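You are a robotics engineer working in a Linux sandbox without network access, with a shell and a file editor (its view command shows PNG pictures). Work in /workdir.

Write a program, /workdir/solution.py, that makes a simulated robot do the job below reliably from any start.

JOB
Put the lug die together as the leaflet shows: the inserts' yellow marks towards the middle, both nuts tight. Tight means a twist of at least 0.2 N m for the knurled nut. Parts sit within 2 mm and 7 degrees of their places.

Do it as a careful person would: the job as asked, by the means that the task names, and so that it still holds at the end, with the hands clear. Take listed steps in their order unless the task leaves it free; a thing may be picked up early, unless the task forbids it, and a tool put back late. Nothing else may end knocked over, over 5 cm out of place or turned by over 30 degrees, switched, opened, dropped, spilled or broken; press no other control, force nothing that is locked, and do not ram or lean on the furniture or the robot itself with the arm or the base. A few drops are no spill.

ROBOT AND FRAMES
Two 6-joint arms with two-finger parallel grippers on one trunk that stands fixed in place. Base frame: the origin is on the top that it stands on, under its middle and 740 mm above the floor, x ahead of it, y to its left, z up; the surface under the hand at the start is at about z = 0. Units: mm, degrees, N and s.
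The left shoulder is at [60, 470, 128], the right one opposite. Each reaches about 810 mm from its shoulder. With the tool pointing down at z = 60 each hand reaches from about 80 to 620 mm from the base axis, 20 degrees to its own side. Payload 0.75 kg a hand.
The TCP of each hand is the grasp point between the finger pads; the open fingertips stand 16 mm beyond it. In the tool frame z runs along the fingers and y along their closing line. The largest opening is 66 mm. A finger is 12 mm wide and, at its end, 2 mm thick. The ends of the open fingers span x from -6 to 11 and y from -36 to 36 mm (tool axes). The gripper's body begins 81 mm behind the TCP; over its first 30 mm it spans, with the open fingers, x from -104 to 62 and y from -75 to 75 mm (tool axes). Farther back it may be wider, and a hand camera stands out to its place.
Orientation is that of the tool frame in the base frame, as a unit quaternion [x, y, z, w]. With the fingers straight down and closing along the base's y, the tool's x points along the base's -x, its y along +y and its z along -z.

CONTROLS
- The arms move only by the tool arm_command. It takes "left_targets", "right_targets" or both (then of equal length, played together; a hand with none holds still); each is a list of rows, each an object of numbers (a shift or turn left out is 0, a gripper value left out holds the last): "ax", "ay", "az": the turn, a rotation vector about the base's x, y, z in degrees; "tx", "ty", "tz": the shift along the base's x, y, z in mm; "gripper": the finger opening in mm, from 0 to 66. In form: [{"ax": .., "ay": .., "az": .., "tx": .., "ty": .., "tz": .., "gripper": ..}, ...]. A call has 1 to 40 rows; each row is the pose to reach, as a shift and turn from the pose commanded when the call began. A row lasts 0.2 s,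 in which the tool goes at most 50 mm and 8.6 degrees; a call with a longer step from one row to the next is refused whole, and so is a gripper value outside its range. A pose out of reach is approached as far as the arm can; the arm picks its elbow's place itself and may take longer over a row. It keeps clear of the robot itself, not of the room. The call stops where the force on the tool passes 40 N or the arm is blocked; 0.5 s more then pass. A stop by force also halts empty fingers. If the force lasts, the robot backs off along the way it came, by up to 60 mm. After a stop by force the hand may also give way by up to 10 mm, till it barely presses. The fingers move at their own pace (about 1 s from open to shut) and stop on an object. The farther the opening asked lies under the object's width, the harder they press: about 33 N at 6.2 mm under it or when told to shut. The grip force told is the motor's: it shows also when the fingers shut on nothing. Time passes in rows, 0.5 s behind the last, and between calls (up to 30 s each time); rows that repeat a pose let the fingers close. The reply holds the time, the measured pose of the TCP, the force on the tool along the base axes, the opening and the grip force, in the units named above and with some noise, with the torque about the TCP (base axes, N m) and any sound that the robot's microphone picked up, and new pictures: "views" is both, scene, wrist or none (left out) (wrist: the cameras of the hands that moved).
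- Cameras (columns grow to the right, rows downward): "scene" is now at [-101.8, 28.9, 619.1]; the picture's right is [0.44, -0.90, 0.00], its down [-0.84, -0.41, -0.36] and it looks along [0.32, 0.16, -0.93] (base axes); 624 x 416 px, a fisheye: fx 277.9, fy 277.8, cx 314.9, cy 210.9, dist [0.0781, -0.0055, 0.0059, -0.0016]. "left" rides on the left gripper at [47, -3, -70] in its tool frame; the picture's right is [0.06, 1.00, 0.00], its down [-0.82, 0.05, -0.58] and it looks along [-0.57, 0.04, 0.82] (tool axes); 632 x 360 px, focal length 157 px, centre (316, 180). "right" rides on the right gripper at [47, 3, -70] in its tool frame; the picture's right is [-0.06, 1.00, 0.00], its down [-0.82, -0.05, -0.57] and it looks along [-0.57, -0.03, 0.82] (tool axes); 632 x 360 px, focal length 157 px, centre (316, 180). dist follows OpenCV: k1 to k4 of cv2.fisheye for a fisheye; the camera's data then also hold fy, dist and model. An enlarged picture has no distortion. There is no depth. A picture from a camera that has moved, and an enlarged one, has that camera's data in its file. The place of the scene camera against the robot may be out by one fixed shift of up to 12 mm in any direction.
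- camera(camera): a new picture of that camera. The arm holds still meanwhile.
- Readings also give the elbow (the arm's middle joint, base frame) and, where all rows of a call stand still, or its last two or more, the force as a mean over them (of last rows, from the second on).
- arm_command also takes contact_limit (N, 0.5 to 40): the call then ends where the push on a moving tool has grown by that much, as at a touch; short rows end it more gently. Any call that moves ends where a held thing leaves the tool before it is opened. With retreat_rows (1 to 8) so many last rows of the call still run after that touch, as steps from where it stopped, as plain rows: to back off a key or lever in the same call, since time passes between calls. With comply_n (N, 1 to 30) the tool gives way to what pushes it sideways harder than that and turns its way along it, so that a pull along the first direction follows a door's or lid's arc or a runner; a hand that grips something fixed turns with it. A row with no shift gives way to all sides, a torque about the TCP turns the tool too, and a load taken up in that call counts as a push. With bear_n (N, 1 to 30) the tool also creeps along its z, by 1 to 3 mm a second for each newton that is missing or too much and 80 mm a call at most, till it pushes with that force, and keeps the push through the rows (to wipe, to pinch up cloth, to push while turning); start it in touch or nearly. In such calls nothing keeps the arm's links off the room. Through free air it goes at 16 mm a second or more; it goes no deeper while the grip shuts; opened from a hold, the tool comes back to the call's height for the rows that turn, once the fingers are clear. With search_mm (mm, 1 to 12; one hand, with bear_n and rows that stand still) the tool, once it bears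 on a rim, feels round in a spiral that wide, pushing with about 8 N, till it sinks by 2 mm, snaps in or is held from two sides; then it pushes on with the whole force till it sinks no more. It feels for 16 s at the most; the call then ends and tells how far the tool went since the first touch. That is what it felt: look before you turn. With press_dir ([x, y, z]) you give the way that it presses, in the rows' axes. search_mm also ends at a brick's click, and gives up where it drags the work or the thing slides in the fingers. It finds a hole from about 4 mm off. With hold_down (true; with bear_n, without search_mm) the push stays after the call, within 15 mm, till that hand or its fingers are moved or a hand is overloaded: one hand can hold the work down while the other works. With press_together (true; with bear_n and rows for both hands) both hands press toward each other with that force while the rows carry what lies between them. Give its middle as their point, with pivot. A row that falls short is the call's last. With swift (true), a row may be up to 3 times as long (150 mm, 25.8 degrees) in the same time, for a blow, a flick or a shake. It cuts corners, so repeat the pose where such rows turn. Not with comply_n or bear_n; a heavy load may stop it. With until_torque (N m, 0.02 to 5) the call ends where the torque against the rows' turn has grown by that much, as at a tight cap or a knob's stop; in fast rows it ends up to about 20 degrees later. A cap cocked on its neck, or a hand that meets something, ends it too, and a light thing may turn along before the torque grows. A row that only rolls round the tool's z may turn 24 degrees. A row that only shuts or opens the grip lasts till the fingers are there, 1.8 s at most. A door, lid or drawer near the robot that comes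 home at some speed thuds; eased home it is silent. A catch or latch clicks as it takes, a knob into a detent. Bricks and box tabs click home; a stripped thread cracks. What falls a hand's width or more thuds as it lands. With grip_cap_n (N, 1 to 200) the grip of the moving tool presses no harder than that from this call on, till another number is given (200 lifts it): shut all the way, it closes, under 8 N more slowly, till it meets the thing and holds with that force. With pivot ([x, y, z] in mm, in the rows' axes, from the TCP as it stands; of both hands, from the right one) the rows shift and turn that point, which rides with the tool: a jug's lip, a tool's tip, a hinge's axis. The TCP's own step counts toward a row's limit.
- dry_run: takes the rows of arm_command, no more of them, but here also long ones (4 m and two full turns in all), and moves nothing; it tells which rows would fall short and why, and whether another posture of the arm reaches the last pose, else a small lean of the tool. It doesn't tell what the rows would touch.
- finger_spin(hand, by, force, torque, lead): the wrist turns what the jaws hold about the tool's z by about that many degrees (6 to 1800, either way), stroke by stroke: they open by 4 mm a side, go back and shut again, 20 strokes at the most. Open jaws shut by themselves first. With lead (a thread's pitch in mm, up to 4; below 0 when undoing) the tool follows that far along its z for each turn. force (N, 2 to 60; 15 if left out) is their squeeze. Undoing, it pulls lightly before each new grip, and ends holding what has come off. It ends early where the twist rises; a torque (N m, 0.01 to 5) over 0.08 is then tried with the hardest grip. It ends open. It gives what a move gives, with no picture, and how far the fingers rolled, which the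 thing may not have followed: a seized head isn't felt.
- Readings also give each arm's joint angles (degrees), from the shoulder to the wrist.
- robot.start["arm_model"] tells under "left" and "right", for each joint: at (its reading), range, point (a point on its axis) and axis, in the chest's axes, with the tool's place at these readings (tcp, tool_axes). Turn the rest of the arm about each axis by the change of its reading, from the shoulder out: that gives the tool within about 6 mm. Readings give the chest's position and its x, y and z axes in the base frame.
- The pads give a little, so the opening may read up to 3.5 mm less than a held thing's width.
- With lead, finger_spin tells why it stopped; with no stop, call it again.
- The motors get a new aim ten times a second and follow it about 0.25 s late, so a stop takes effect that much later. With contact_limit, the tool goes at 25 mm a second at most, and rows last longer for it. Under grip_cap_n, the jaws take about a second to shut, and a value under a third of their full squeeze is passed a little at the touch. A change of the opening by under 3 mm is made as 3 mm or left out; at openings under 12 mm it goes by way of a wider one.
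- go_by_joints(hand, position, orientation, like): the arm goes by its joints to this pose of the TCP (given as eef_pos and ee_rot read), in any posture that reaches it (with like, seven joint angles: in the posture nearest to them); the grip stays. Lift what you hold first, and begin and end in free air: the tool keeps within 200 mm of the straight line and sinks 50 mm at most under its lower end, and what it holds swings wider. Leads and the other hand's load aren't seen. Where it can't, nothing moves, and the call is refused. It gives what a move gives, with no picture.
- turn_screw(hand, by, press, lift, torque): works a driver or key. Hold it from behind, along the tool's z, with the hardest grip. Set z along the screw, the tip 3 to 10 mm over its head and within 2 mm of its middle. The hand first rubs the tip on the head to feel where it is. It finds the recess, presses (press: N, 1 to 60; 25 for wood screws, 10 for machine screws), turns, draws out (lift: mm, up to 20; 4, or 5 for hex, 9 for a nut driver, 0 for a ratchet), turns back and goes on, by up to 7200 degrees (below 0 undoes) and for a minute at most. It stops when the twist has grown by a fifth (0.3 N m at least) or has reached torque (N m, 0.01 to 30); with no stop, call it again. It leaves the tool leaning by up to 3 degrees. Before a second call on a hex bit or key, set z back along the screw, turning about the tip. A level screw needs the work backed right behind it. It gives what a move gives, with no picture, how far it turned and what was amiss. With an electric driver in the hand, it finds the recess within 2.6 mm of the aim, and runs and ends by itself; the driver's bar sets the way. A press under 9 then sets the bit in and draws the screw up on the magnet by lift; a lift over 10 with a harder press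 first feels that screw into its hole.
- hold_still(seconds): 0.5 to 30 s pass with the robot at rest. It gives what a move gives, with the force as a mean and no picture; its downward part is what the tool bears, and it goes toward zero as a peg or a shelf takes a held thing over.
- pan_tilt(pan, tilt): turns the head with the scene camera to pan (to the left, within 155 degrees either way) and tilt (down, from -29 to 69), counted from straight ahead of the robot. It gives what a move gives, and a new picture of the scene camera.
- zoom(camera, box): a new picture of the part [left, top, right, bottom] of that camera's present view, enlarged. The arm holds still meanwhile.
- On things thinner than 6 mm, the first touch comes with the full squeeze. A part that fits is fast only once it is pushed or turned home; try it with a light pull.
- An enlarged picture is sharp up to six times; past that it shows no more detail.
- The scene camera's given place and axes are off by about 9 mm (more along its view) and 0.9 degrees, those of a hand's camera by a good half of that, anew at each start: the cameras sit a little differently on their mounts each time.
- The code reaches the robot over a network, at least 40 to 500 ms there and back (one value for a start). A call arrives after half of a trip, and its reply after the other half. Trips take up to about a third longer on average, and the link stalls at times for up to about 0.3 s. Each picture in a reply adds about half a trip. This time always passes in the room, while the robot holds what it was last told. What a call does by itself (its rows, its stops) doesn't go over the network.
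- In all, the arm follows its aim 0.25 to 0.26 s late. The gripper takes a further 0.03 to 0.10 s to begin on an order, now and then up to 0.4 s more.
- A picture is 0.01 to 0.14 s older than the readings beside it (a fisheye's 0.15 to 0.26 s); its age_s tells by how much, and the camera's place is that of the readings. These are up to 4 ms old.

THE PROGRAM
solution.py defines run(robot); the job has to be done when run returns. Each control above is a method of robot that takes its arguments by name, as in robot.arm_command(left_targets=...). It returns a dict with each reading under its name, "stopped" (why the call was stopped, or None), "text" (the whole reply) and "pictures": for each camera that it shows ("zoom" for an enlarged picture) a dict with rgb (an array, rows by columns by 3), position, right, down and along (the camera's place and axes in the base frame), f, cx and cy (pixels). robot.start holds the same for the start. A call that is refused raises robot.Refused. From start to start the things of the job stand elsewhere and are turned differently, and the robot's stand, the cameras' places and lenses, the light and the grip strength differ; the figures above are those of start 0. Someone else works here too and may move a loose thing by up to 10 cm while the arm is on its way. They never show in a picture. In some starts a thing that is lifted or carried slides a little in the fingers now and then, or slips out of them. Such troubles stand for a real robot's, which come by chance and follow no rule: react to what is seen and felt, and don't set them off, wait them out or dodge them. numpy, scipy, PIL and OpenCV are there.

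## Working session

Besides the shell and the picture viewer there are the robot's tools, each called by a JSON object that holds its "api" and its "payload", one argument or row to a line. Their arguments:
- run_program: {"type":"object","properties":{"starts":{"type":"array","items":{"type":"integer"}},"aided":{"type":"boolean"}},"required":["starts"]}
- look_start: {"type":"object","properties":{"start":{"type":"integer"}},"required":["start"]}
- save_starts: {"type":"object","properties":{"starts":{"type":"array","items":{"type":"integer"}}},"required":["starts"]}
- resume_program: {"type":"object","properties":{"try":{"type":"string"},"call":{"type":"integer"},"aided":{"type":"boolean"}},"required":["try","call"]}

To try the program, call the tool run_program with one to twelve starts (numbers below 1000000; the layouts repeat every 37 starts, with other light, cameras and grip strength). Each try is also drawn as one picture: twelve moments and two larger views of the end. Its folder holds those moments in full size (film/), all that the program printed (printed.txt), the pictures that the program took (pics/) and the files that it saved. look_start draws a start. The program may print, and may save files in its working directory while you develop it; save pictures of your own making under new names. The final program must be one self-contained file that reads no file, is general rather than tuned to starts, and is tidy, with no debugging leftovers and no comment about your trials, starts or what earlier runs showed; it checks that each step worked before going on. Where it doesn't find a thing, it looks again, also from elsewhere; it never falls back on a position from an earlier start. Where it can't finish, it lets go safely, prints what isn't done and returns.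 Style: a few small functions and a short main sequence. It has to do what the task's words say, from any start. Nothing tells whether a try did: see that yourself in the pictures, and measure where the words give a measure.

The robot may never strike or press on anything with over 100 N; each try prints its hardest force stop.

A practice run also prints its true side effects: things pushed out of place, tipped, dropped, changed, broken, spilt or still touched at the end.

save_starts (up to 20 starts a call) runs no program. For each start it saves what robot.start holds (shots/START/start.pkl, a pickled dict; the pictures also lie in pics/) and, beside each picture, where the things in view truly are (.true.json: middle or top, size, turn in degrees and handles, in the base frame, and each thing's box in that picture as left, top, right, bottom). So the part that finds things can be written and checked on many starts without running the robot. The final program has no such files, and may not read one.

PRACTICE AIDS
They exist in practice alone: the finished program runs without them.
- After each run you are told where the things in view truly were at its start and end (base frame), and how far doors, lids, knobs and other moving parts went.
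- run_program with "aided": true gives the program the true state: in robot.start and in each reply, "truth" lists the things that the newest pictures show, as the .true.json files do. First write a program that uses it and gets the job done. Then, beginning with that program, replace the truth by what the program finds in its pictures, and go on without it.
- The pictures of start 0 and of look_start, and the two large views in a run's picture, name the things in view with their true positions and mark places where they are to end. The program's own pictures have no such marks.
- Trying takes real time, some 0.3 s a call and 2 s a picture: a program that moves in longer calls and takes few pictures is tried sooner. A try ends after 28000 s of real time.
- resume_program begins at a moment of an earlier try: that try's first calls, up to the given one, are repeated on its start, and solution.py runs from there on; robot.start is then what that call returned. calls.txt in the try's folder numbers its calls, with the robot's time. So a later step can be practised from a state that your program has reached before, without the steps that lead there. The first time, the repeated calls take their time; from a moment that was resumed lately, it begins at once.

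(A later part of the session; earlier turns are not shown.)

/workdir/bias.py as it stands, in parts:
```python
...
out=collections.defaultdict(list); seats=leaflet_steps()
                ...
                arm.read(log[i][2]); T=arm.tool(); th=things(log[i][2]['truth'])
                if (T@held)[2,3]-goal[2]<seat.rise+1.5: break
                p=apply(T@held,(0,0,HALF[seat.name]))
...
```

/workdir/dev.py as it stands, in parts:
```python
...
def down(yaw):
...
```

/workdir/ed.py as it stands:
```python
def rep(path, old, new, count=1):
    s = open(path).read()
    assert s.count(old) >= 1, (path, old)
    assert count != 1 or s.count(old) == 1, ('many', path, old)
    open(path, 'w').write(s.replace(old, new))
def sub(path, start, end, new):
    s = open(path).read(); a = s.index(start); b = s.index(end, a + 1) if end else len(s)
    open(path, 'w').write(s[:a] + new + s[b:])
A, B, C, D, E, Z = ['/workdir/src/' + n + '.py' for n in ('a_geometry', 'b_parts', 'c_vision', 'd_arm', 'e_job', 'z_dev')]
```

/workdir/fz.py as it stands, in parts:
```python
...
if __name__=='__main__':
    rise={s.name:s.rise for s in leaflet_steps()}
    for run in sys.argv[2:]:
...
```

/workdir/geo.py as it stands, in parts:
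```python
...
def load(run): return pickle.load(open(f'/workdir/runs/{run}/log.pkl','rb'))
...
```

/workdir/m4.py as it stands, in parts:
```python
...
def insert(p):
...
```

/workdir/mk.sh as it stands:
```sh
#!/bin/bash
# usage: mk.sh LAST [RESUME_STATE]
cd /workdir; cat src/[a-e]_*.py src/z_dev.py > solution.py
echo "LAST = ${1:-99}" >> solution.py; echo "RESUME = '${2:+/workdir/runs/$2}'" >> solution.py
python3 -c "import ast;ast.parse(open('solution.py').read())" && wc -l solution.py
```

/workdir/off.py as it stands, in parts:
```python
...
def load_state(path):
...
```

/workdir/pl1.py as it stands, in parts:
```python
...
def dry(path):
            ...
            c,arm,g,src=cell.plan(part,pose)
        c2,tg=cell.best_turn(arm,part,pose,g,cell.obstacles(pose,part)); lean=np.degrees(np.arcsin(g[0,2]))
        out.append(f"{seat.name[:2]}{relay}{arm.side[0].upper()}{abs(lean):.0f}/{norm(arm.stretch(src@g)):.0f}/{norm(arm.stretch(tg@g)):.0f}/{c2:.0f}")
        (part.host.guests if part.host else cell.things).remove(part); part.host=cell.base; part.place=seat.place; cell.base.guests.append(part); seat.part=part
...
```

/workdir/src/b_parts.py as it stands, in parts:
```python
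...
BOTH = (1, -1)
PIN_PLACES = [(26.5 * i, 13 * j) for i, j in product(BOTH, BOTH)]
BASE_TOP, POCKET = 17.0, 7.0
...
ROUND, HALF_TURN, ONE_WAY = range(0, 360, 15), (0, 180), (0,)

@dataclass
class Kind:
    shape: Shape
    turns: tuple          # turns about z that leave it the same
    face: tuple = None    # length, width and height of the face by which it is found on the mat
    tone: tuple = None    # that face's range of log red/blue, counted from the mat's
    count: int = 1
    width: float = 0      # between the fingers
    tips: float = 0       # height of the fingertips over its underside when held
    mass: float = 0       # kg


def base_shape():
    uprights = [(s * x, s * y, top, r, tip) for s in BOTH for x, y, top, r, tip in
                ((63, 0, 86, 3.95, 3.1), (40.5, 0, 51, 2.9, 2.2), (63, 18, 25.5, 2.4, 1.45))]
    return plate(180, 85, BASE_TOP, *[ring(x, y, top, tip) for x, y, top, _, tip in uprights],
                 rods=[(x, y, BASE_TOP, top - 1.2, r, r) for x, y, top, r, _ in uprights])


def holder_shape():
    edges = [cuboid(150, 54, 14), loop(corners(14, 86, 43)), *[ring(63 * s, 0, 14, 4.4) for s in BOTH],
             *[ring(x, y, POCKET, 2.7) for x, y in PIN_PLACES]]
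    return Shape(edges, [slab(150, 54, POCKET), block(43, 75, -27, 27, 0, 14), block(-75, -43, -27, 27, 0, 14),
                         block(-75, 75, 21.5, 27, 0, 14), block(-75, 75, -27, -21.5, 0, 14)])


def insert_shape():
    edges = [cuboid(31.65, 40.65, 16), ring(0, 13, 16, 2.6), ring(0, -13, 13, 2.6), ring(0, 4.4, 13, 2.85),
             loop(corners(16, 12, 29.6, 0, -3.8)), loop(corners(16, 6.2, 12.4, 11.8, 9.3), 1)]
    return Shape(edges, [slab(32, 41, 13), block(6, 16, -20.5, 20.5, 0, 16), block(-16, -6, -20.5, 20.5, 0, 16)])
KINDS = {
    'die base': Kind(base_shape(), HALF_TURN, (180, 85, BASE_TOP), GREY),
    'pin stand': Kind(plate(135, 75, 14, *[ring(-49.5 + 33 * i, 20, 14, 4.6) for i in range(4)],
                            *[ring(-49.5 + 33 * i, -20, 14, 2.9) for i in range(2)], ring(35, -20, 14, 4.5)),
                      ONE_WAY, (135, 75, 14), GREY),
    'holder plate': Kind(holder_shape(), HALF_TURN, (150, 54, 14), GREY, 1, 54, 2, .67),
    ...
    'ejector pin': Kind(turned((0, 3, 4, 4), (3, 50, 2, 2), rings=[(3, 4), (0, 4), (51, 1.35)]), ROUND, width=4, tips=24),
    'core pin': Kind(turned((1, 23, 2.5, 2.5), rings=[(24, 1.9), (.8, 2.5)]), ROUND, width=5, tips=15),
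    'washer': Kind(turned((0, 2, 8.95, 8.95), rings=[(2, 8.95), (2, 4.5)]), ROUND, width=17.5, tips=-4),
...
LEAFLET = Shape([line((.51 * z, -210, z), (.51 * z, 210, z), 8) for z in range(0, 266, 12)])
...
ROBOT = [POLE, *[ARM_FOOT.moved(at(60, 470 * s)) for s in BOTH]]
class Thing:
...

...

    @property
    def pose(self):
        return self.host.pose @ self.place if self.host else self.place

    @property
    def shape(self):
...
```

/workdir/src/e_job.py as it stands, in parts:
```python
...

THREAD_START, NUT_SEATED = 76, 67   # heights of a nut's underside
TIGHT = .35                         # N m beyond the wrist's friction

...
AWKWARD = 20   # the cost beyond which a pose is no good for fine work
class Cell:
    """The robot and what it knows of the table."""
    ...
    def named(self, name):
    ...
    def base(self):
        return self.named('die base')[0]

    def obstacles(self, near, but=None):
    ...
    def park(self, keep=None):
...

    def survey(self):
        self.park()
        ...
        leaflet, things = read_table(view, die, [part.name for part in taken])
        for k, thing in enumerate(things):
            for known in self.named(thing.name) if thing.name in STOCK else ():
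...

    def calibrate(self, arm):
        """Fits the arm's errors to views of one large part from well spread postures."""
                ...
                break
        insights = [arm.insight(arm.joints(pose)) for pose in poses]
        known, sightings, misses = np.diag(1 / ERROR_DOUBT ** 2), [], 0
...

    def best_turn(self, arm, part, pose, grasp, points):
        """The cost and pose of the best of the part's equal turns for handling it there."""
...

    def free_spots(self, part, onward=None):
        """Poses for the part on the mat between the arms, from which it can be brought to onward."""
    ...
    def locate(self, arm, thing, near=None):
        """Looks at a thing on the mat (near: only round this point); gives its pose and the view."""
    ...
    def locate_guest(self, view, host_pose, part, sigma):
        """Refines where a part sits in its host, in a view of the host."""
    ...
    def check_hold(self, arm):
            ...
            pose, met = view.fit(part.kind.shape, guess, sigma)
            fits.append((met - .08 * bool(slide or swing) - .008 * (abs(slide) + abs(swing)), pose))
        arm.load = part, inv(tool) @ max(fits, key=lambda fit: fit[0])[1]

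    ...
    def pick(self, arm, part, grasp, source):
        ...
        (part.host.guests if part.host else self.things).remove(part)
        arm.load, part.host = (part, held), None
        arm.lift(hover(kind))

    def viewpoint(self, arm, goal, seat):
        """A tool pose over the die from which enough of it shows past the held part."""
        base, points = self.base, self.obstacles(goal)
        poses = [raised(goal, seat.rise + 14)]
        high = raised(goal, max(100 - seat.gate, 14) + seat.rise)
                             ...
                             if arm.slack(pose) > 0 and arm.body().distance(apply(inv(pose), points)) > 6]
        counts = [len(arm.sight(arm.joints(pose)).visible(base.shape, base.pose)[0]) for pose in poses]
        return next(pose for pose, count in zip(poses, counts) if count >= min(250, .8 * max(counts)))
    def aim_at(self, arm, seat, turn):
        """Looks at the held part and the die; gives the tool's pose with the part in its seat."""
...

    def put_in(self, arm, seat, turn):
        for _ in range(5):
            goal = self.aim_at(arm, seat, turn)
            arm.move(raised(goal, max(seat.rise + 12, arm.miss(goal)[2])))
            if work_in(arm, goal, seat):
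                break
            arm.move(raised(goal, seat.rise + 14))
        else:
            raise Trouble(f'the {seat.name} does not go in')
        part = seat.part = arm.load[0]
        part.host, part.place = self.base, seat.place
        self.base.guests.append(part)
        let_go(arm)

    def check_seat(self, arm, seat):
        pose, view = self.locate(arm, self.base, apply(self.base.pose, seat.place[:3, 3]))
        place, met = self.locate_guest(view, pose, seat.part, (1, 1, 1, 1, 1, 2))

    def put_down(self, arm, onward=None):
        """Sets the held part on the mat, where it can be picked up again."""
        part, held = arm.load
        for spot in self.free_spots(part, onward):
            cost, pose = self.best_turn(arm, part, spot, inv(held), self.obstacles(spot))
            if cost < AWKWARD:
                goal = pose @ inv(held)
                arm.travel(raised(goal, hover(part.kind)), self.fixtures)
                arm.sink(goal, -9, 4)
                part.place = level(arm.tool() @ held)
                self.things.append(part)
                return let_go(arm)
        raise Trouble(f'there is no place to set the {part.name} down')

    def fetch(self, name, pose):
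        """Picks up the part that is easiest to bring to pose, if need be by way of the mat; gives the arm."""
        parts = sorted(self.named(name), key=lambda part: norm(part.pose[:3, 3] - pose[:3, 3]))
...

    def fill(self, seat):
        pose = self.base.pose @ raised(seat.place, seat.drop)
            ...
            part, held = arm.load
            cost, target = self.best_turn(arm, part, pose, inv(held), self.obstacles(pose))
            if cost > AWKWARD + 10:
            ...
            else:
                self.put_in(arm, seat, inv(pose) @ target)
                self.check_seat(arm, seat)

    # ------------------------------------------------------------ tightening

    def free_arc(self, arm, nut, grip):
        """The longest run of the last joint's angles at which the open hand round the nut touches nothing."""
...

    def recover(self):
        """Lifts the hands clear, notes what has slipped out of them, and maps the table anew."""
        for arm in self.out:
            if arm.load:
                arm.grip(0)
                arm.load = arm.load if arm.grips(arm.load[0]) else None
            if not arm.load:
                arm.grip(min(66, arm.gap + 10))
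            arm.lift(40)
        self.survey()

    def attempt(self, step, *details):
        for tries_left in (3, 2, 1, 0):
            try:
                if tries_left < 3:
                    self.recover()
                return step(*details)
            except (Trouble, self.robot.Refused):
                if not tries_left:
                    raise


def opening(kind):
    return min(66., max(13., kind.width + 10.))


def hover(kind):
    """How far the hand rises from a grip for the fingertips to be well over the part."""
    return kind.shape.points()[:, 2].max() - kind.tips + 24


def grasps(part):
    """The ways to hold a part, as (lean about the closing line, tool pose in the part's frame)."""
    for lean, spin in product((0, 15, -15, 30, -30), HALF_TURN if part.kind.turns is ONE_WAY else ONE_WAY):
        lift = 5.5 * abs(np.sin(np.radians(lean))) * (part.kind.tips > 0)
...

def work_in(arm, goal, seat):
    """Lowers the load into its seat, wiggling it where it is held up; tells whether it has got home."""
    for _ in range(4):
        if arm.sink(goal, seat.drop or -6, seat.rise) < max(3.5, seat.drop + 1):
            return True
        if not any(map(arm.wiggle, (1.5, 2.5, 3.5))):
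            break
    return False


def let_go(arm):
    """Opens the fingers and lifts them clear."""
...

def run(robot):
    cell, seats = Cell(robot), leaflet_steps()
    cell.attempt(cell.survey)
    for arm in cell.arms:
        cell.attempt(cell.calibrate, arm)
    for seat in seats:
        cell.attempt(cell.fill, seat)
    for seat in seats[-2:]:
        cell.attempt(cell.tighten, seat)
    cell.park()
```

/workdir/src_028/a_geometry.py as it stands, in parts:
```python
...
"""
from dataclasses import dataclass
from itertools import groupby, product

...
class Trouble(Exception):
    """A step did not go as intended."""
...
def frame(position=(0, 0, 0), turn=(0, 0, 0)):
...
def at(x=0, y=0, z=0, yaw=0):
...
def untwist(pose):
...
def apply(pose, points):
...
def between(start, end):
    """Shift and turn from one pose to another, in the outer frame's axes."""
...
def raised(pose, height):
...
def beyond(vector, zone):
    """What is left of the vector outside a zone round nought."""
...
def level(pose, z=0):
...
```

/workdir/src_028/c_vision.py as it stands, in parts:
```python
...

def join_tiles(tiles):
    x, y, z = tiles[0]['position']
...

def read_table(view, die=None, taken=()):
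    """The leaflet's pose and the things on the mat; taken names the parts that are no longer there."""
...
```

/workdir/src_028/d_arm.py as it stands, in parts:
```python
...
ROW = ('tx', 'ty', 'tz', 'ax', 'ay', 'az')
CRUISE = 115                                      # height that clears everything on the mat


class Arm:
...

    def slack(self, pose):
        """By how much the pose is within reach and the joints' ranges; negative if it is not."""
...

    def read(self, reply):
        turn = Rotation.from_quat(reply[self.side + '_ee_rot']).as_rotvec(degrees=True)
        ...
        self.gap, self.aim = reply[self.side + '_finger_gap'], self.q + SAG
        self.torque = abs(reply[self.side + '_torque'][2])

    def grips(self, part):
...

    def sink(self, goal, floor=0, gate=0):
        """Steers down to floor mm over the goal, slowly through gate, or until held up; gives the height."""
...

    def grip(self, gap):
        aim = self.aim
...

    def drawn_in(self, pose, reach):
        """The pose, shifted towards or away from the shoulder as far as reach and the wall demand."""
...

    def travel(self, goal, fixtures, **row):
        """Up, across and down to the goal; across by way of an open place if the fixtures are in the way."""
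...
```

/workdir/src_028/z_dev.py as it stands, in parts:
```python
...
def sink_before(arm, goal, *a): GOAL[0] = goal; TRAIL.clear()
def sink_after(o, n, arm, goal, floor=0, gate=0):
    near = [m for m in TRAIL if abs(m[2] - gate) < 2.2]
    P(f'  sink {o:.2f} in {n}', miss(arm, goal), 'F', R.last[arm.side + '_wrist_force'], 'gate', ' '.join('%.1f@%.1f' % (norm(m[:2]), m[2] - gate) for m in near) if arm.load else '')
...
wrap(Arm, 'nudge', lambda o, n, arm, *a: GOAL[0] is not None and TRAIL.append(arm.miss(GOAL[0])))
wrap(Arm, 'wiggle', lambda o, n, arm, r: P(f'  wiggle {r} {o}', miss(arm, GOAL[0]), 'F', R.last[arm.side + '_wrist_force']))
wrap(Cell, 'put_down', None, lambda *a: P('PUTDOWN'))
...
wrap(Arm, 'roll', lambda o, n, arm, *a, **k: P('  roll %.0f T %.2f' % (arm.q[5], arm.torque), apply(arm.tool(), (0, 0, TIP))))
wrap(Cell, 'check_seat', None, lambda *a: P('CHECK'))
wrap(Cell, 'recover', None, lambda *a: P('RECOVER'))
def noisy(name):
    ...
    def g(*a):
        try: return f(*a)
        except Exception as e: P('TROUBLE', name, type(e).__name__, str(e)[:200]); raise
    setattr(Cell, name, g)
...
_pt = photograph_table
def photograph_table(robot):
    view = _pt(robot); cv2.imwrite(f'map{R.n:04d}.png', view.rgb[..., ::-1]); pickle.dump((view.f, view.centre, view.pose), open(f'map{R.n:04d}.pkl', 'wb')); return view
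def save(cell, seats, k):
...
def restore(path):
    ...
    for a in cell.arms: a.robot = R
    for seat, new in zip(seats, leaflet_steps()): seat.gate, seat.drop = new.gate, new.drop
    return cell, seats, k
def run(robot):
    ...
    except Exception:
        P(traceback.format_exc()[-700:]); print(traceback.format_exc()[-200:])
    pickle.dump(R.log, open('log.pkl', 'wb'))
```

```bash
cd /workdir && cat > /tmp/e2.py <<'E'
import sys; sys.path.insert(0,'/workdir')
from ed import *
rep(B,"Kind(turned((1, 23, 2.5, 2.5), rings=[(24, 1.9), (.8, 2.5)]), ROUND, width=5, tips=15)","Kind(turned((1, 5, 2.3, 2.3), (18, 23, 2.3, 2.3), rings=[(24, 1.7), (.8, 2.3)]), ROUND, width=5, tips=15)")
rep(D,"CRUISE = 115                                      # height that clears everything on the mat\n",
"CRUISE = 115                                      # height that clears everything on the mat\nEASY, STRAINED = 13.5, 14.1                       # N m on the shoulder; beyond them it can't lift\n")
rep(D,"    def slack(self, pose):",'''    def strain(self, q, mass):
        """The torque that the arm's weight and a load put on the shoulder."""
        *links, tool = self.links(q + self.error[:6])
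        elbow, wrist, hand = (np.array([apply(links[1], self.pivots[2]), *apply(tool, [(0, 0, -200), (PAD, 0, 11)])])
                              - self.pivots[1])[:, :2]
        return .00981 * (.95 * elbow + 1.3 * wrist + (.45 + mass) * hand) @ wrist / norm(wrist)

    def slack(self, pose):''')
rep(D,"    def read(self, reply):",'''    @property
    def mass(self):
        return self.load[0].kind.mass if self.load else 0

    def read(self, reply):''')
rep(D,"        self.torque = abs(reply[self.side + '_torque'][2])\n","        self.torque, self.upthrust = abs(reply[self.side + '_torque'][2]), reply[self.side + '_wrist_force'][2]\n")
sub(D,"    def sink(self","    def grip(self",'''    def pressing(self, usual=0):
        """How much harder the hand bears down than in a free descent, whose usual reading may be given."""
        return self.upthrust - np.clip(usual, *np.array([4, 7]) - 9.81 * self.mass)

    def sink(self, goal, floor=0, gates=(0,)):
        """Steers down to floor mm over the goal, slowly through the gates, or until held up; gives the height."""
        asked, trail, touches = 0, [], 0
        while True:
            *off, height = self.miss(goal)
            trail.append((asked, height, self.upthrust))
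            stall = asked - min(then for then, was, _ in trail if was - height < 1)
            pressing = self.pressing(np.median(trail, 0)[2]) if asked else 0
            touches = touches + 1 if pressing > 4.5 else 0
            if height < floor + .5 or touches > 1 or pressing > 10 or stall > 13:
                return height
            over = next((height - gate for gate in gates if height - gate > -2), 99)
            step = min(max(1, min(over / 2.2, height - floor)), 8 if height > gates[0] else 4)
            if touches or 0 < over < 4 and norm(off) > .65:
                step = .4
            turn = between(self.tool(), goal)[3:]
            aside = -.55 * beyond(np.array(off), .5 * (over == 99))
            self.nudge(np.r_[aside, -step, .5 * beyond(turn[:2], .8), .5 * beyond(turn[2:], .2)])
            asked += step

    def rub(self, radius):
        """Leads the load to and fro in a rosette, pressing lightly, so that it drops into its holes."""
        phase = np.linspace(0, np.pi, 37)[1:]
        swing, ease = radius * np.sin(8 * phase), max(0, self.pressing() - 5) / 2.2
        self.nudge(*np.c_[swing * np.cos(phase), swing * np.sin(phase), ease + 0 * phase,
                          0 * phase, 0 * phase, np.sin(5 * phase)])

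''')
sub(D,"    def drawn_in(self","    def travel(self",'''    def drawn_in(self, pose, reach, strain=np.inf):
        """The pose, shifted towards or away from the shoulder as far as reach, strain and the wall demand."""
        x, y, z = self.stretch(pose)
        outward = np.array([x, y, 0]) / np.hypot(x, y)
        pose = frame(outward * min(0, np.sqrt(reach ** 2 - z ** 2) - np.hypot(x, y))) @ pose
        while self.strain(self.joints(pose), self.mass) > strain:
            pose = frame(outward * -5) @ pose
        while self.elbow_room(self.joints(pose)) < 0:
            pose = frame(outward * 5) @ pose
        return pose

    def lift(self, height):
        self.move(self.drawn_in(raised(self.tool(), height), 600))

    def aloft(self, pose):
        lowest = apply(pose, self.load[1][:3, 3] if self.load else (0, 0, TIP))[2]
        return self.drawn_in(raised(pose, max(0, CRUISE - lowest)), 555 if self.load else 585, EASY)

    def heave(self):
        """Lifts a load that is too far out for the shoulder: by the elbow first, then tucked in under the wrist."""
        start, path, bend, tuck = self.tool(), [self.q], 0, 0
        while path[-1][4] < 112:
            if bend < 30 and norm(self.stretch(self.tool(path[-1]))) < 592:
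                bend += 3
            elif bend and self.strain(path[-1], self.mass) > STRAINED:
                tuck += 4
            else:
                break
            up = self.tool(self.q - (0, 0, bend, 0, 0, 0))
            wrist = apply(up, (0, 0, -200))
            path.append(self.joints(frame(wrist, between(up, start)[3:] * (1 + tuck / bend)) @ frame(-wrist) @ up, path[-1]))
        self.follow(path[1:] + [path[-1] - (0, 7, 0, 0, 0, 0), self.joints(self.aloft(start))])

''')
sub(E,"@dataclass\nclass Seat","LOOSE =",'''@dataclass
class Seat:
    name: str
    place: np.ndarray     # in the base's frame
    ledges: tuple         # heights of the part's underside at which it can catch on the die, highest first
    guide: 'Seat' = None  # the seat of the part that has the holes for it
    drop: float = 0       # from how far over its place it is let go; nought: when it rests
    part: Thing = None

    @property
    def gates(self):
        return np.array(self.ledges) - self.place[2, 3]


def leaflet_steps():
    ejector = Seat('ejector plate', at(z=BASE_TOP), (51,))
    holder = Seat('holder plate', at(z=51), (STUD_TIP, STUD_SHOULDER))
    runner = Seat('runner block', at(z=51 + POCKET), (65,), holder)
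    inserts = [Seat('insert', at(yaw=yaw) @ at(-26.5, 0, 51 + POCKET), (74,), holder) for yaw in HALF_TURN]
    return [*[Seat('rail', at(63 * s, 0, BASE_TOP), (STUD_TIP, STUD_SHOULDER)) for s in BOTH], ejector,
            *[Seat('ejector pin', at(x, y, 20), (27,), ejector, 2) for x, y in PIN_PLACES],
            *[Seat('spring', at(40.5 * s, 0, 27), (51,), drop=16) for s in BOTH], holder, runner, *inserts,
            Seat('sprue cone', at(z=64), (74,), runner, 2),
            *[Seat('core pin', insert.place @ at(0, 4.4, 4), (71,), insert, 2) for insert in inserts],
            *[Seat('washer', at(63 * s, 0, 65), (STUD_TIP,), drop=11) for s in BOTH],
            *[Seat('nut', at(63 * s, 0, THREAD_START), (STUD_TIP,)) for s in BOTH]]


''')
rep(E,"THREAD_START, NUT_SEATED = 76, 67   # heights of a nut's underside\n","STUD_TIP, STUD_SHOULDER = 86, 65\nTHREAD_START, NUT_SEATED = 76, 67   # heights of a nut's underside\n")
sub(E,"    def calibrate(self","        insights = [",'''    def vantages(self, arm, point, distance):
        """Poses of the empty hand from which its camera sees the point."""
        points = self.obstacles(at(*point))
        poses = [at(*point, yaw) @ frame(turn=lean) @ DOWN @ frame((5, 0, -distance))
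                 for yaw in range(0, 360, 30) for lean in ((0, 0, 0), (28, 0, 0), (-28, 0, 0), (0, 28, 0), (0, -28, 0))]
        return [pose for pose in poses if min(arm.slack(pose), arm.slack(raised(pose, 30))) > 10
                and arm.body(66).distance(apply(inv(pose), points)) > 22]

    def calibrate(self, arm):
        """Fits the arm's errors to views of one large part from well spread postures."""
        self.park(arm)
        for thing in self.things:
            points, poses = self.obstacles(thing.pose), self.vantages(arm, thing.pose[:3, 3] + (0, 0, 30), 125)
            if len(poses) > 15:
                break
''')
sub(E,"    def best_turn(self","    def free_spots",'''    def best_turn(self, arm, part, pose, grasp, points, mass):
        """The cost and pose of the best of the part's equal turns for handling it there."""
        body, options = PALM + fingers(opening(part.kind)), [(np.inf, pose)]
        for turn in part.kind.turns:
            tool = pose @ at(yaw=turn) @ grasp
            slack = min(arm.slack(tool), arm.slack(raised(tool, hover(part.kind))))
            if slack > 0:
                above = points[points[:, 2] > apply(tool, (PAD, 0, TIP))[2] - 1]
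                room, q = body.distance(apply(inv(tool), above)), arm.joints(tool)
                if room > .3:
                    stretch, strain = max(0, norm(arm.stretch(raised(tool, 40))) - 520), max(0, arm.strain(q, mass) - EASY)
                    cost = (14 / min(room, 12) + 20 / min(slack + 2, 30) + stretch ** 2 / 250 + 25 * strain ** 2
                            + abs(q[5]) / 300)
                    options.append((cost, pose @ at(yaw=turn)))
        return min(options, key=lambda option: option[0])

    def plan(self, part, pose):
        """The best (cost, arm, grasp, part's turned pose) for moving the part to pose."""
        here, there = self.obstacles(part.pose, part), self.obstacles(pose, part)
        best = (np.inf, None, None, None)
        for (lean, grasp), arm in product(grasps(part), self.arms):
            if abs(lean) / 5 + 3 < best[0]:
                cost, source = self.best_turn(arm, part, part.pose, grasp, here, part.kind.mass / 2)
                more = self.best_turn(arm, part, pose, grasp, there, part.kind.mass)[0] if cost < best[0] else np.inf
                if more < AWKWARD and cost + more + abs(lean) / 5 < best[0]:
                    best = cost + more + abs(lean) / 5, arm, grasp, source
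        return best

''')
rep(E,"""            fits.append((met - .08 * bool(slide or swing) - .008 * (abs(slide) + abs(swing)), pose))
""","""            aside = norm(untwist(inv(guess) @ pose)[:2])
            fits.append((met - .08 * bool(slide or swing) - .008 * (abs(slide) + abs(swing)) - .03 * aside ** 2, pose))
""")
rep(E,"        arm.lift(hover(kind))\n\n    def viewpoint","""        if arm.strain(arm.q, arm.mass) > STRAINED:
            return arm.heave()
        arm.lift(hover(kind))

    def viewpoint""")
sub(E,"        poses = [raised(goal, seat.rise + 14)]","        counts = [",'''        poses = [raised(goal, seat.gates[0] + 14)]
        high = raised(poses[0], STUD_TIP - seat.ledges[0])
        poses += [frame(goal[:3, :2] @ shift * (1, 1, 0)) @ high
                  for shift in ((-35, 0), (0, 60), (0, -60), (-70, 0), (0, 90), (0, -90))]
        poses = poses[:1] + [pose for pose in poses[1:]
                             if arm.slack(pose) > 0 and arm.strain(arm.joints(pose), arm.mass) < STRAINED
                             and arm.body().distance(apply(inv(pose), points)) > 6]
''')
sub(E,"    def put_in(self","    def put_down",'''    def put_in(self, arm, seat, turn):
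        for offset in (0, 0), (0, 0), (1, 0), (-1, 0), (0, .8), (0, -.8), (1.8, 0), (-1.8, 0):
            goal = self.aim_at(arm, seat, turn) @ at(*offset)
            arm.move(raised(goal, max(seat.gates[0] + 12, arm.miss(goal)[2])))
            if work_in(arm, goal, seat):
                break
            arm.move(raised(goal, seat.gates[0] + 14))
        else:
            raise Trouble(f'the {seat.name} does not go in')
        part = seat.part = arm.load[0]
        part.host, part.place = self.base, seat.place
        self.base.guests.append(part)
        let_go(arm)

    def shows_seated(self, arm, seat):
        pose, view = self.locate(arm, self.base, apply(self.base.pose, seat.place[:3, 3]))
        place, met = self.locate_guest(view, pose, seat.part, (1, 1, 1, 1, 1, 2))
        off = between(seat.place, place)
        return met > .47 and norm(off[:3]) < 2.6 and norm(off[3:5]) < 6

    def is_seated(self, seat):
        """Looks whether the part is in its seat: from where the hand is, and in doubt from elsewhere."""
        if self.out and self.shows_seated(self.out[0], seat):
            return True
        point = apply(self.base.pose, seat.place[:3, 3])
        arm, poses = max(((arm, self.vantages(arm, point, 85)) for arm in self.arms), key=lambda pair: len(pair[1]))
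        self.park(arm)
        for pose in poses[::len(poses) // 4 + 1]:
            arm.travel(pose, self.fixtures, gripper=66)
            if self.shows_seated(arm, seat):
                return True
        return False

''')
rep(E,"self.best_turn(arm, part, spot, inv(held), self.obstacles(spot))","self.best_turn(arm, part, spot, inv(held), self.obstacles(spot), arm.mass)")
rep(E,"arm.sink(goal, -9, 4)","arm.sink(goal, -9, (2,))")
rep(E,"self.best_turn(arm, part, pose, inv(held), self.obstacles(pose))","self.best_turn(arm, part, pose, inv(held), self.obstacles(pose), arm.mass)")
rep(E,"""                self.put_in(arm, seat, inv(pose) @ target)
                self.check_seat(arm, seat)
""","""                self.put_in(arm, seat, inv(pose) @ target)
        if not self.is_seated(seat):
            self.base.guests.remove(seat.part)
            seat.part = None
            raise Trouble(f'the {seat.name} has not stayed in its place')
""")
rep(E,"""        self.check_seat(arm, seat)

    # ------------------------------------------------------------ troubles""","""        if not self.is_seated(seat):
            raise Trouble('the nut is not down on its washer')

    # ------------------------------------------------------------ troubles""")
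sub(E,"def work_in(","def let_go",'''def work_in(arm, goal, seat):
    """Lowers the load into its seat, rubbing it about where it is held up; tells whether it has got home."""
    home = min(seat.gates[0] - 3.5, seat.drop + 4.5) if seat.drop else 3.5
    for radius in (2, 2, 3, 3, 2, 0):
        height = arm.sink(goal, seat.drop or -6, seat.gates)
        if height < home or seat.drop or not radius:
            return height < home
        arm.rub(radius)


''')
rep(Z,"def sink_after(o, n, arm, goal, floor=0, gate=0):\n","def sink_after(o, n, arm, goal, floor=0, gates=(0,)):\n    gate = gates[0]\n")
rep(Z,"wrap(Arm, 'wiggle', lambda o, n, arm, r: P(f'  wiggle {r} {o}',","wrap(Arm, 'heave', lambda o, n, arm: P('  heave', arm.q), lambda arm: P('  heave from', arm.q, arm.strain(arm.q, arm.mass)))\nwrap(Arm, 'rub', lambda o, n, arm, r: P(f'  rub {r}',")
rep(Z,"wrap(Cell, 'check_seat', None, lambda *a: P('CHECK'))","wrap(Cell, 'shows_seated', lambda o, *a: o or P('NOT SEATED'), lambda *a: P('CHECK'))")
rep(Z,"seat.gate, seat.drop = new.gate, new.drop","seat.ledges, seat.drop = new.ledges, new.drop")
rep('pl1.py',"cell.obstacles(pose,part));","cell.obstacles(pose,part),part.kind.mass);")
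rep('pl1.py',"/{c2:.0f}\")","/{c2:.0f}\"+('[%.1f %.1f]'%(arm.strain(arm.joints(src@g),part.kind.mass),arm.strain(arm.joints(tg@g),part.kind.mass)) if seat.name[0]=='h' else ''))")
rep('fz.py',"s.name:s.rise","s.name:s.gates[0]"); rep('bias.py',"seat.rise","seat.gates[0]")
E
python3 /tmp/e2.py && ls runs/02[48]_*/state00.pkl | wc -l && (python3 pl1.py runs/028_*/state00.pkl & python3 pl1.py runs/024_start{1,3,6,7,10,12}/state00.pkl; wait)
```

```text
18
start0 7s raL0/377/509/2 raR0/505/412/2 ejR385:R0/483/454/2 ejR0/355/474/2 ejR0/331/487/3 ejR0/308/432/2 ejR0/288/450/2 spR0/402/495/4 spR0/300/431/5 hoR0/522/463/2[14.4 12.0] ruL15/290/523/3 inL30/387/493/4 inL0/236/553/11 spR0/206/471/2 coR0/305/450/2 coR0/331/494/2 waR0/350/517/3 waR0/383/425/2 nuR0/483/517/3 nuL30/399/534/5 arc[33, 33] arc[0, 33]
start19 10s raR30/462/290/4 raR398:R0/484/283/2 ejR332:R0/487/335/2 ejR0/336/370/2 ejR0/312/363/3 ejR0/291/323/2 ejR0/271/317/2 spR15/459/432/11 spR15/396/264/3 hoR15/522/296/2[15.0 7.0] ruR256:R0/483/353/2 inR30/515/227/3 inR287:R15/491/325/3 spR0/403/358/2 coR0/312/337/2 coR0/286/381/2 waR0/392/412/2 waR0/359/302/2 nuR0/482/418/2 nuR0/196/310/2 arc[0, 6] arc[0, 33]
start2 8s raL0/336/506/2 raL30/421/517/2 ejL0/386/555/15 ejR0/362/501/2 ejR0/334/506/3 ejR0/306/452/2 ejR0/280/461/2 spR0/418/521/5 spR0/238/443/6 hoR15/514/431/2[14.7 11.6] ruL15/412/520/3 inR0/497/463/2 inL15/384/497/2 spR0/414/490/2 coR0/346/466/2 coR0/316/516/2 waR15/363/493/2 waR0/359/434/2 nuR15/393/496/2 nuR0/285/439/2 arc[33, 33] arc[0, 33]
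start5 9s raL0/440/459/2 raL15/257/522/3 ejL0/383/513/2 ejR0/321/518/3 ejR0/298/525/4 ejR0/278/472/2 ejR0/260/478/2 spL0/507/480/6 spR15/382/413/3 hoR30/506/395/3[15.1 11.2] ruL0/316/525/3 inL15/403/497/3 inL0/492/501/2 spR0/430/509/2 coR0/294/485/2 coR0/270/530/5 waR15/298/512/2 waR0/283/450/2 nuR15/430/516/2 nuR0/300/456/2 arc[33, 33] arc[0, 33]
start8 9s raL0/392/458/2 raL30/264/469/2 ejL0/276/516/2 ejR0/260/488/2 ejR0/289/490/3 ejR0/231/438/2 ejR0/204/444/2 spR0/348/507/4 spL30/399/507/10 hoR0/478/468/2[13.0 12.1] ruL0/427/528/4 inL15/451/498/3 inL0/249/503/2 spR0/234/476/2 coR0/254/452/2 coR0/284/502/2 waR0/314/532/5 waR0/344/417/2 nuR15/362/483/2 nuR0/315/423/2 arc[33, 33] arc[0, 33]
start9 10s raL0/330/455/2 raL15/289/520/2 ejL0/431/511/2 ejR0/323/528/4 ejR15/343/522/3 ejR0/265/485/2 ejR0/237/497/2 spR0/333/553/13 spR0/455/478/5 hoR15/488/467/2[13.9 12.7] ruL0/352/523/3 inL15/462/494/3 inL0/382/499/2 spR0/378/519/3 coR0/281/500/2 coR15/281/495/2 waR15/402/520/4 waR0/379/469/2 nuR15/449/527/4 nuR0/430/474/2 arc[33, 33] arc[0, 33]
start1 15s raL0/364/453/2 raL15/354/514/2 ejL15/231/449/12 ejR15/345/531/4 ejR30/417/515/3 ejR0/363/536/6 ejR15/281/499/4 spR30/316/513/10 spR15/380/490/3 hoR30/470/474/3[13.8 13.6] ruL0/542/518/2 inL15/374/491/3 inL0/347/495/2 spR15/358/522/3 coR15/326/499/2 coL30/531/420/2 waR30/396/525/4 waR0/266/523/3 nuR30/311/524/3 nuR0/335/523/4 arc[33, 0] arc[33, 33]
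start3 12s raL0/420/399/2 raR0/354/474/2 ejL15/264/508/12 ejR15/228/509/2 ejR15/270/510/3 ejR0/249/509/2 ejR0/223/514/2 spL30/527/320/4 spR15/242/448/3 hoL0/510/465/2[14.0 12.0] ruL0/348/469/2 inL0/367/494/2 inL0/303/444/2 spR15/384/491/2 coR0/265/521/3 coR15/265/517/2 waR30/306/494/2 waR0/310/485/2 nuR30/333/498/2 nuR0/309/490/2 arc[33, 0] arc[33, 33]
start6 9s raL0/323/501/2 raL30/307/504/2 ejL0/420/542/6 ejR0/360/513/3 ejR0/332/516/3 ejR0/305/467/2 ejR0/280/468/2 spR0/339/536/7 spR15/256/404/3 hoL30/523/467/3[15.5 13.3] ruL15/336/509/2 inL15/388/529/5 inL15/496/494/2 spR15/494/449/2 coR0/343/478/2 coR0/314/529/4 waR15/352/506/2 waR0/365/442/2 nuR15/464/511/2 nuR0/320/448/2 arc[33, 33] arc[0, 33]
start7 9s raR15/520/507/2 raL0/329/542/7 ejL0/344/551/10 ejR0/361/480/2 ejR0/339/459/3 ejR0/318/464/2 ejR0/300/436/3 spR30/513/522/4 spR30/511/427/3 hoR15/503/443/2[14.3 11.6] ruL30/359/540/6 inL15/386/547/8 inL30/392/542/8 spR0/361/471/2 coR0/334/465/2 coR0/310/476/2 waR0/443/492/2 waR0/397/450/2 nuR0/227/499/2 nuR0/181/457/2 arc[0, 33] arc[33, 33]
start10 10s raL0/350/506/2 raL30/348/511/3 ejL0/426/553/12 ejR15/341/489/2 ejR15/314/505/3 ejR0/334/496/2 ejR0/308/509/2 spR30/355/473/10 spR0/465/489/5 hoR15/522/478/2[14.9 13.1] ruL15/426/520/3 inL30/456/493/4 inL15/429/498/2 spR0/479/530/5 coR0/373/511/2 coR15/310/506/2 waR15/435/532/6 waR0/383/480/2 nuR30/395/483/2 nuR0/288/486/2 arc[33, 0] arc[0, 33]
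start12 10s raL0/342/467/2 raR0/462/455/2 ejL15/249/463/12 ejR15/402/503/2 ejR15/370/502/2 ejR0/290/493/2 ejR0/261/492/2 spL0/341/486/5 spL0/365/553/12 hoR15/522/466/2[14.9 12.7] ruL0/496/524/3 inL15/274/500/3 inL0/475/504/3 spR0/520/523/3 coR0/324/503/2 coR15/327/501/2 waR15/365/531/4 waR0/361/466/2 nuR30/312/510/2 nuR0/478/472/2 arc[33, 0] arc[33, 33]
```

```bash
cd /workdir && cat > /tmp/e3.py <<'E'
import sys; sys.path.insert(0,'/workdir')
from ed import *
rep(A,"from dataclasses import dataclass\n","from contextlib import suppress\nfrom dataclasses import dataclass\n")
sub(C,"def photograph_table","def join_tiles",'''def photograph_table(robot, pan):
    """Enlarged pictures of the head camera, joined into one that looks straight down."""
    whole = robot.pan_tilt(pan=pan, tilt=64)['pictures']['scene']
    tiles, size = [], np.array(whole['rgb'].shape[1::-1])
    for x, y in product((20, 230, 480), (-340, -110, 110, 350)):
        u, v = np.clip(fisheye_pixel(whole, (x, y, 0)), 53, size - 53).astype(int).tolist()
        tiles.append(robot.zoom(camera='scene', box=[u - 53, v - 53, u + 53, v + 53])['pictures']['zoom'])
    return join_tiles(tiles)


''')
sub(C,"def read_table",None,'''def read_table(view, wanted, die=None):
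    """The leaflet's pose and the things on the mat; wanted tells how many of each kind to look for."""
    warmth = warmth_of(view)
    leaflet = find_leaflet(view, warmth)
    wall = cv2.morphologyEx((warmth > .3).astype('u1'), cv2.MORPH_OPEN, np.ones((1, 400), 'u1'))
    warmth[wall > 0] = 0
    blank(warmth, view, LEAFLET, leaflet, 6)
    for shape in ROBOT:
        blank(warmth, view, shape, at(), 4)
    things = [follow_die(view, warmth, die)] if die else []
    for name, count in wanted.items():
        things += find_parts(view, warmth, name, count) if count > 0 else []
    return leaflet, things


''')
sub(E,"    def survey(self","        for k, thing in enumerate(things)",'''    def look_round(self):
        """The leaflet and the things on the mat; the head turns for another look while any are missing."""
        die = next((thing for thing in self.named('die base') if thing.guests), None)
        taken = [part.name for part in ([die, *die.guests] if die else []) + [arm.load[0] for arm in self.arms if arm.load]]
        wanted, maps = {name: kind.count - taken.count(name) for name, kind in KINDS.items() if kind.face}, []
        for pan in (0, 12, -12):
            with suppress(Trouble):
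                view = photograph_table(self.robot, pan)
                if self.head_error is None:
                    self.head_error = head_camera_error(view, read_table(view, wanted)[1])
                view.pose = self.head_error @ view.pose
                maps.append(read_table(view, wanted, die))
                if len(maps[-1][1]) == sum(wanted.values()) + bool(die):
                    break
        if not maps:
            raise Trouble('the leaflet or the die is not in sight')
        return max(maps, key=lambda found: len(found[1]))

    def survey(self):
        self.park()
        leaflet, things = self.look_round()
''')
rep(E,"""        return self.named('die base')[0]
""","""        for thing in self.named('die base'):
            return thing
        raise Trouble('the die base is not in sight')
""")
rep(E,"        arm.load, part.host = (part, held), None\n","        arm.load = part, held\n")
rep(E,"                part.place = level(arm.tool() @ held)\n","                part.host, part.place = None, level(arm.tool() @ held)\n")
sub(E,"    def fill(self","        if not self.is_seated(seat):",'''    def bring(self, seat):
        pose = self.base.pose @ raised(seat.place, seat.drop)
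        for _ in range(3):
            arm = next((arm for arm in self.arms if arm.load), None) or self.fetch(seat.name, pose)
            self.park(arm)
            part, held = arm.load
            cost, target = self.best_turn(arm, part, pose, inv(held), self.obstacles(pose), arm.mass)
            if cost < AWKWARD + 10:
                return self.put_in(arm, seat, inv(pose) @ target)
            self.put_down(arm, pose)
        raise Trouble(f'the {seat.name} cannot be brought to the die')

    def fill(self, seat):
        if not seat.part:
            self.bring(seat)
''')
sub(E,"    def recover(self","def opening",'''    def recover(self):
        """Lifts the hands clear, notes what has slipped out of them, and maps the table anew."""
        for arm in self.out:
            if arm.load:
                arm.grip(0)
                part = arm.load[0]
                if not arm.grips(part):
                    arm.load = None
                    if part.host:
                        part.host.guests.append(part)  # it may have dropped back into its hole
            if not arm.load:
                arm.grip(min(66, arm.gap + 10))
            arm.lift(40)
        self.survey()

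    def attempt(self, step, *details):
        for tries_left in (4, 3, 2, 1, 0):
            try:
                if tries_left < 4:
                    self.recover()
                return step(*details)
            except Exception:
                if not tries_left:
                    raise

    def leave(self):
        """Sets down what is still held and takes the hands clear."""
        for arm in self.arms:
            if arm.load:
                self.put_down(arm)
        self.park()


''')
sub(E,"def run(robot)",None,'''def run(robot):
    cell, seats = Cell(robot), leaflet_steps()
    steps = [('find the parts', cell.survey),
             *[(f'calibrate the {arm.side} arm', cell.calibrate, arm) for arm in cell.arms],
             *[(f'put in the {seat.name}', cell.fill, seat) for seat in seats],
             *[('tighten the nut', cell.tighten, seat) for seat in seats[-2:]]]
    try:
        while steps:
            cell.attempt(*steps[0][1:])
            steps.pop(0)
    except Exception as trouble:
        print(f'Stopped: {trouble}. Not done:', '; '.join(step[0] for step in steps))
    try:
        cell.attempt(cell.leave)
    except Exception as trouble:
        print(f'The hands are not clear: {trouble}')
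''')
rep(Z,"def photograph_table(robot):\n    view = _pt(robot);","def photograph_table(robot, pan):\n    view = _pt(robot, pan);")
rep(Z,"except Exception as e: P('TROUBLE', name, type(e).__name__, str(e)[:200]); raise","except Exception as e: P('TROUBLE', name, type(e).__name__, str(e)[:200], '' if isinstance(e, Trouble) else traceback.format_exc()[-600:]); raise")
rep(Z,"print(traceback.format_exc()[-200:])\n","print(traceback.format_exc()[-200:])\n        with suppress(Exception): cell.attempt(cell.leave)\n")
E
python3 /tmp/e3.py && cat > hv.py <<'E'
from off import *
for path in sys.argv[1:]:
    cell,_,k,n=load_state(path); seat=leaflet_steps()[9]; part=cell.named('holder plate')[0]
    c,arm,g,src=cell.plan(part,cell.base.pose@seat.place)
    if not arm: print(path,'none'); continue
    arm.q=arm.joints(src@g); arm.load=(part,inv(g)); pts=cell.obstacles(src,part); got=[]
    arm.follow=lambda p,*a,**k: got.extend(p)
    if arm.strain(arm.q,.67)<=STRAINED: print(path,'no heave'); continue
    arm.heave(); got=[arm.q]+got[:-2]+list(np.linspace(got[-3],got[-2],3)[1:])+list(np.linspace(got[-2],got[-1],6)[1:])
    print(path[5:16],' '.join('%.0f/%.0f/%.0f:M%.1f z%.0f c%.0f|'%(*q[[1,2,4]],arm.strain(q,.67),apply(arm.tool(q)@inv(g),part.kind.shape.points())[:,2].min(),arm.body().distance(apply(inv(arm.tool(q)),pts))) for q in got[::2]))
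E
python3 hv.py runs/028_*/state09.pkl runs/024_start{6,7,10,12}/state09.pkl
```

```text
028_start0/ 38/73/72:M14.4 z-0 c23| 38/67/78:M14.6 z30 c23| 38/61/84:M14.8 z61 c28| 38/55/90:M14.9 z92 c37| 38/49/96:M14.9 z123 c45| 38/43/102:M14.8 z154 c57| 38/43/110:M14.5 z149 c70| 35/43/114:M13.9 z180 c91| 30/48/108:M13.6 z194 c93| 29/59/97:M13.6 z155 c73| 27/69/86:M13.4 z115 c60|
028_start19 40/72/56:M15.0 z-0 c20| 40/66/62:M15.2 z30 c21| 40/60/68:M15.4 z60 c28| 40/54/74:M15.5 z92 c35| 40/48/80:M15.5 z123 c43| 40/42/86:M15.4 z154 c55| 40/42/94:M15.1 z138 c58| 40/42/102:M14.8 z127 c64| 40/42/110:M14.5 z120 c75| 36/42/114:M14.0 z152 c89| 31/49/105:M13.6 z169 c88| 28/63/86:M13.6 z140 c71| 24/76/68:M13.4 z115 c60|
028_start2/ 38/75/52:M14.7 z-0 c15| 38/69/58:M14.9 z30 c31| 38/63/64:M15.1 z60 c43| 38/57/70:M15.2 z91 c57| 38/51/76:M15.3 z122 c68| 38/45/82:M15.2 z154 c77| 38/45/90:M14.9 z139 c68| 38/45/98:M14.6 z128 c62| 38/45/106:M14.2 z122 c51| 35/45/110:M13.7 z153 c73| 30/51/101:M13.4 z170 c94| 27/63/83:M13.5 z141 c65| 24/75/65:M13.4 z115 c44|
028_start5/ 38/78/40:M15.1 z0 c27| 38/72/46:M15.4 z29 c26| 38/66/51:M15.6 z59 c31| 38/60/57:M15.8 z90 c36| 38/54/63:M15.8 z121 c45| 38/48/69:M15.8 z152 c56| 38/48/76:M15.5 z130 c60| 38/48/84:M15.2 z112 c67| 38/48/92:M14.9 z99 c79| 38/48/100:M14.6 z90 c86| 38/48/108:M14.3 z87 c77| 38/48/115:M14.0 z88 c58| 31/48/115:M13.3 z150 c85| 27/62/90:M13.5 z125 c95| 24/76/64:M13.5 z115 c84|
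runs/028_start8/state09.pkl no heave
runs/028_start9/state09.pkl no heave
024_start6/ 42/72/43:M15.5 z0 c19| 42/66/49:M15.8 z29 c20| 42/60/54:M15.9 z60 c27| 42/54/60:M16.1 z91 c35| 42/48/65:M16.1 z122 c45| 42/42/71:M16.0 z153 c57| 42/42/79:M15.8 z133 c62| 42/42/86:M15.5 z117 c69| 42/42/94:M15.1 z105 c80| 42/42/102:M14.8 z98 c67| 42/42/109:M14.5 z96 c55| 39/42/113:M14.1 z128 c70| 33/50/101:M13.8 z148 c90| 28/66/76:M13.7 z128 c78| 23/82/51:M13.4 z115 c79|
024_start7/ 35/79/53:M14.3 z-0 c17| 35/73/59:M14.5 z29 c22| 35/67/65:M14.7 z59 c27| 35/61/71:M14.9 z90 c34| 35/55/77:M14.9 z122 c44| 35/49/83:M14.9 z153 c54| 35/49/91:M14.6 z139 c66| 35/49/99:M14.2 z130 c75| 32/49/102:M13.7 z161 c95| 27/54/96:M13.4 z179 c98| 26/65/82:M13.5 z146 c72| 24/75/68:M13.4 z115 c62|
024_start10 39/73/56:M14.9 z-0 c19| 39/67/62:M15.2 z30 c28| 39/61/67:M15.3 z60 c35| 39/55/73:M15.4 z92 c43| 39/49/79:M15.4 z123 c51| 39/43/85:M15.3 z154 c60| 39/43/93:M15.0 z139 c68| 39/43/101:M14.7 z128 c73| 39/43/109:M14.4 z121 c57| 35/43/113:M13.9 z153 c73| 30/50/104:M13.6 z170 c85| 27/63/86:M13.6 z141 c70| 24/76/68:M13.4 z115 c51|
024_start12 39/73/53:M14.9 z-0 c27| 39/67/59:M15.1 z30 c26| 39/61/65:M15.3 z60 c33| 39/55/71:M15.4 z92 c42| 39/49/77:M15.4 z123 c51| 39/43/83:M15.3 z154 c60| 39/43/91:M15.0 z140 c68| 39/43/99:M14.7 z129 c80| 39/43/107:M14.4 z124 c83| 39/43/115:M14.1 z123 c82| 32/43/115:M13.3 z187 c99| 29/56/95:M13.5 z154 c99| 26/69/75:M13.5 z127 c81|
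```

```bash
cd /workdir && ./mk.sh 99 && python3 -m pyflakes <(cat src/[a-e]_*.py) 2>&1 | head
cp -r src src_031
```

```text
1467 solution.py
python3.13: No module named pyflakes
```

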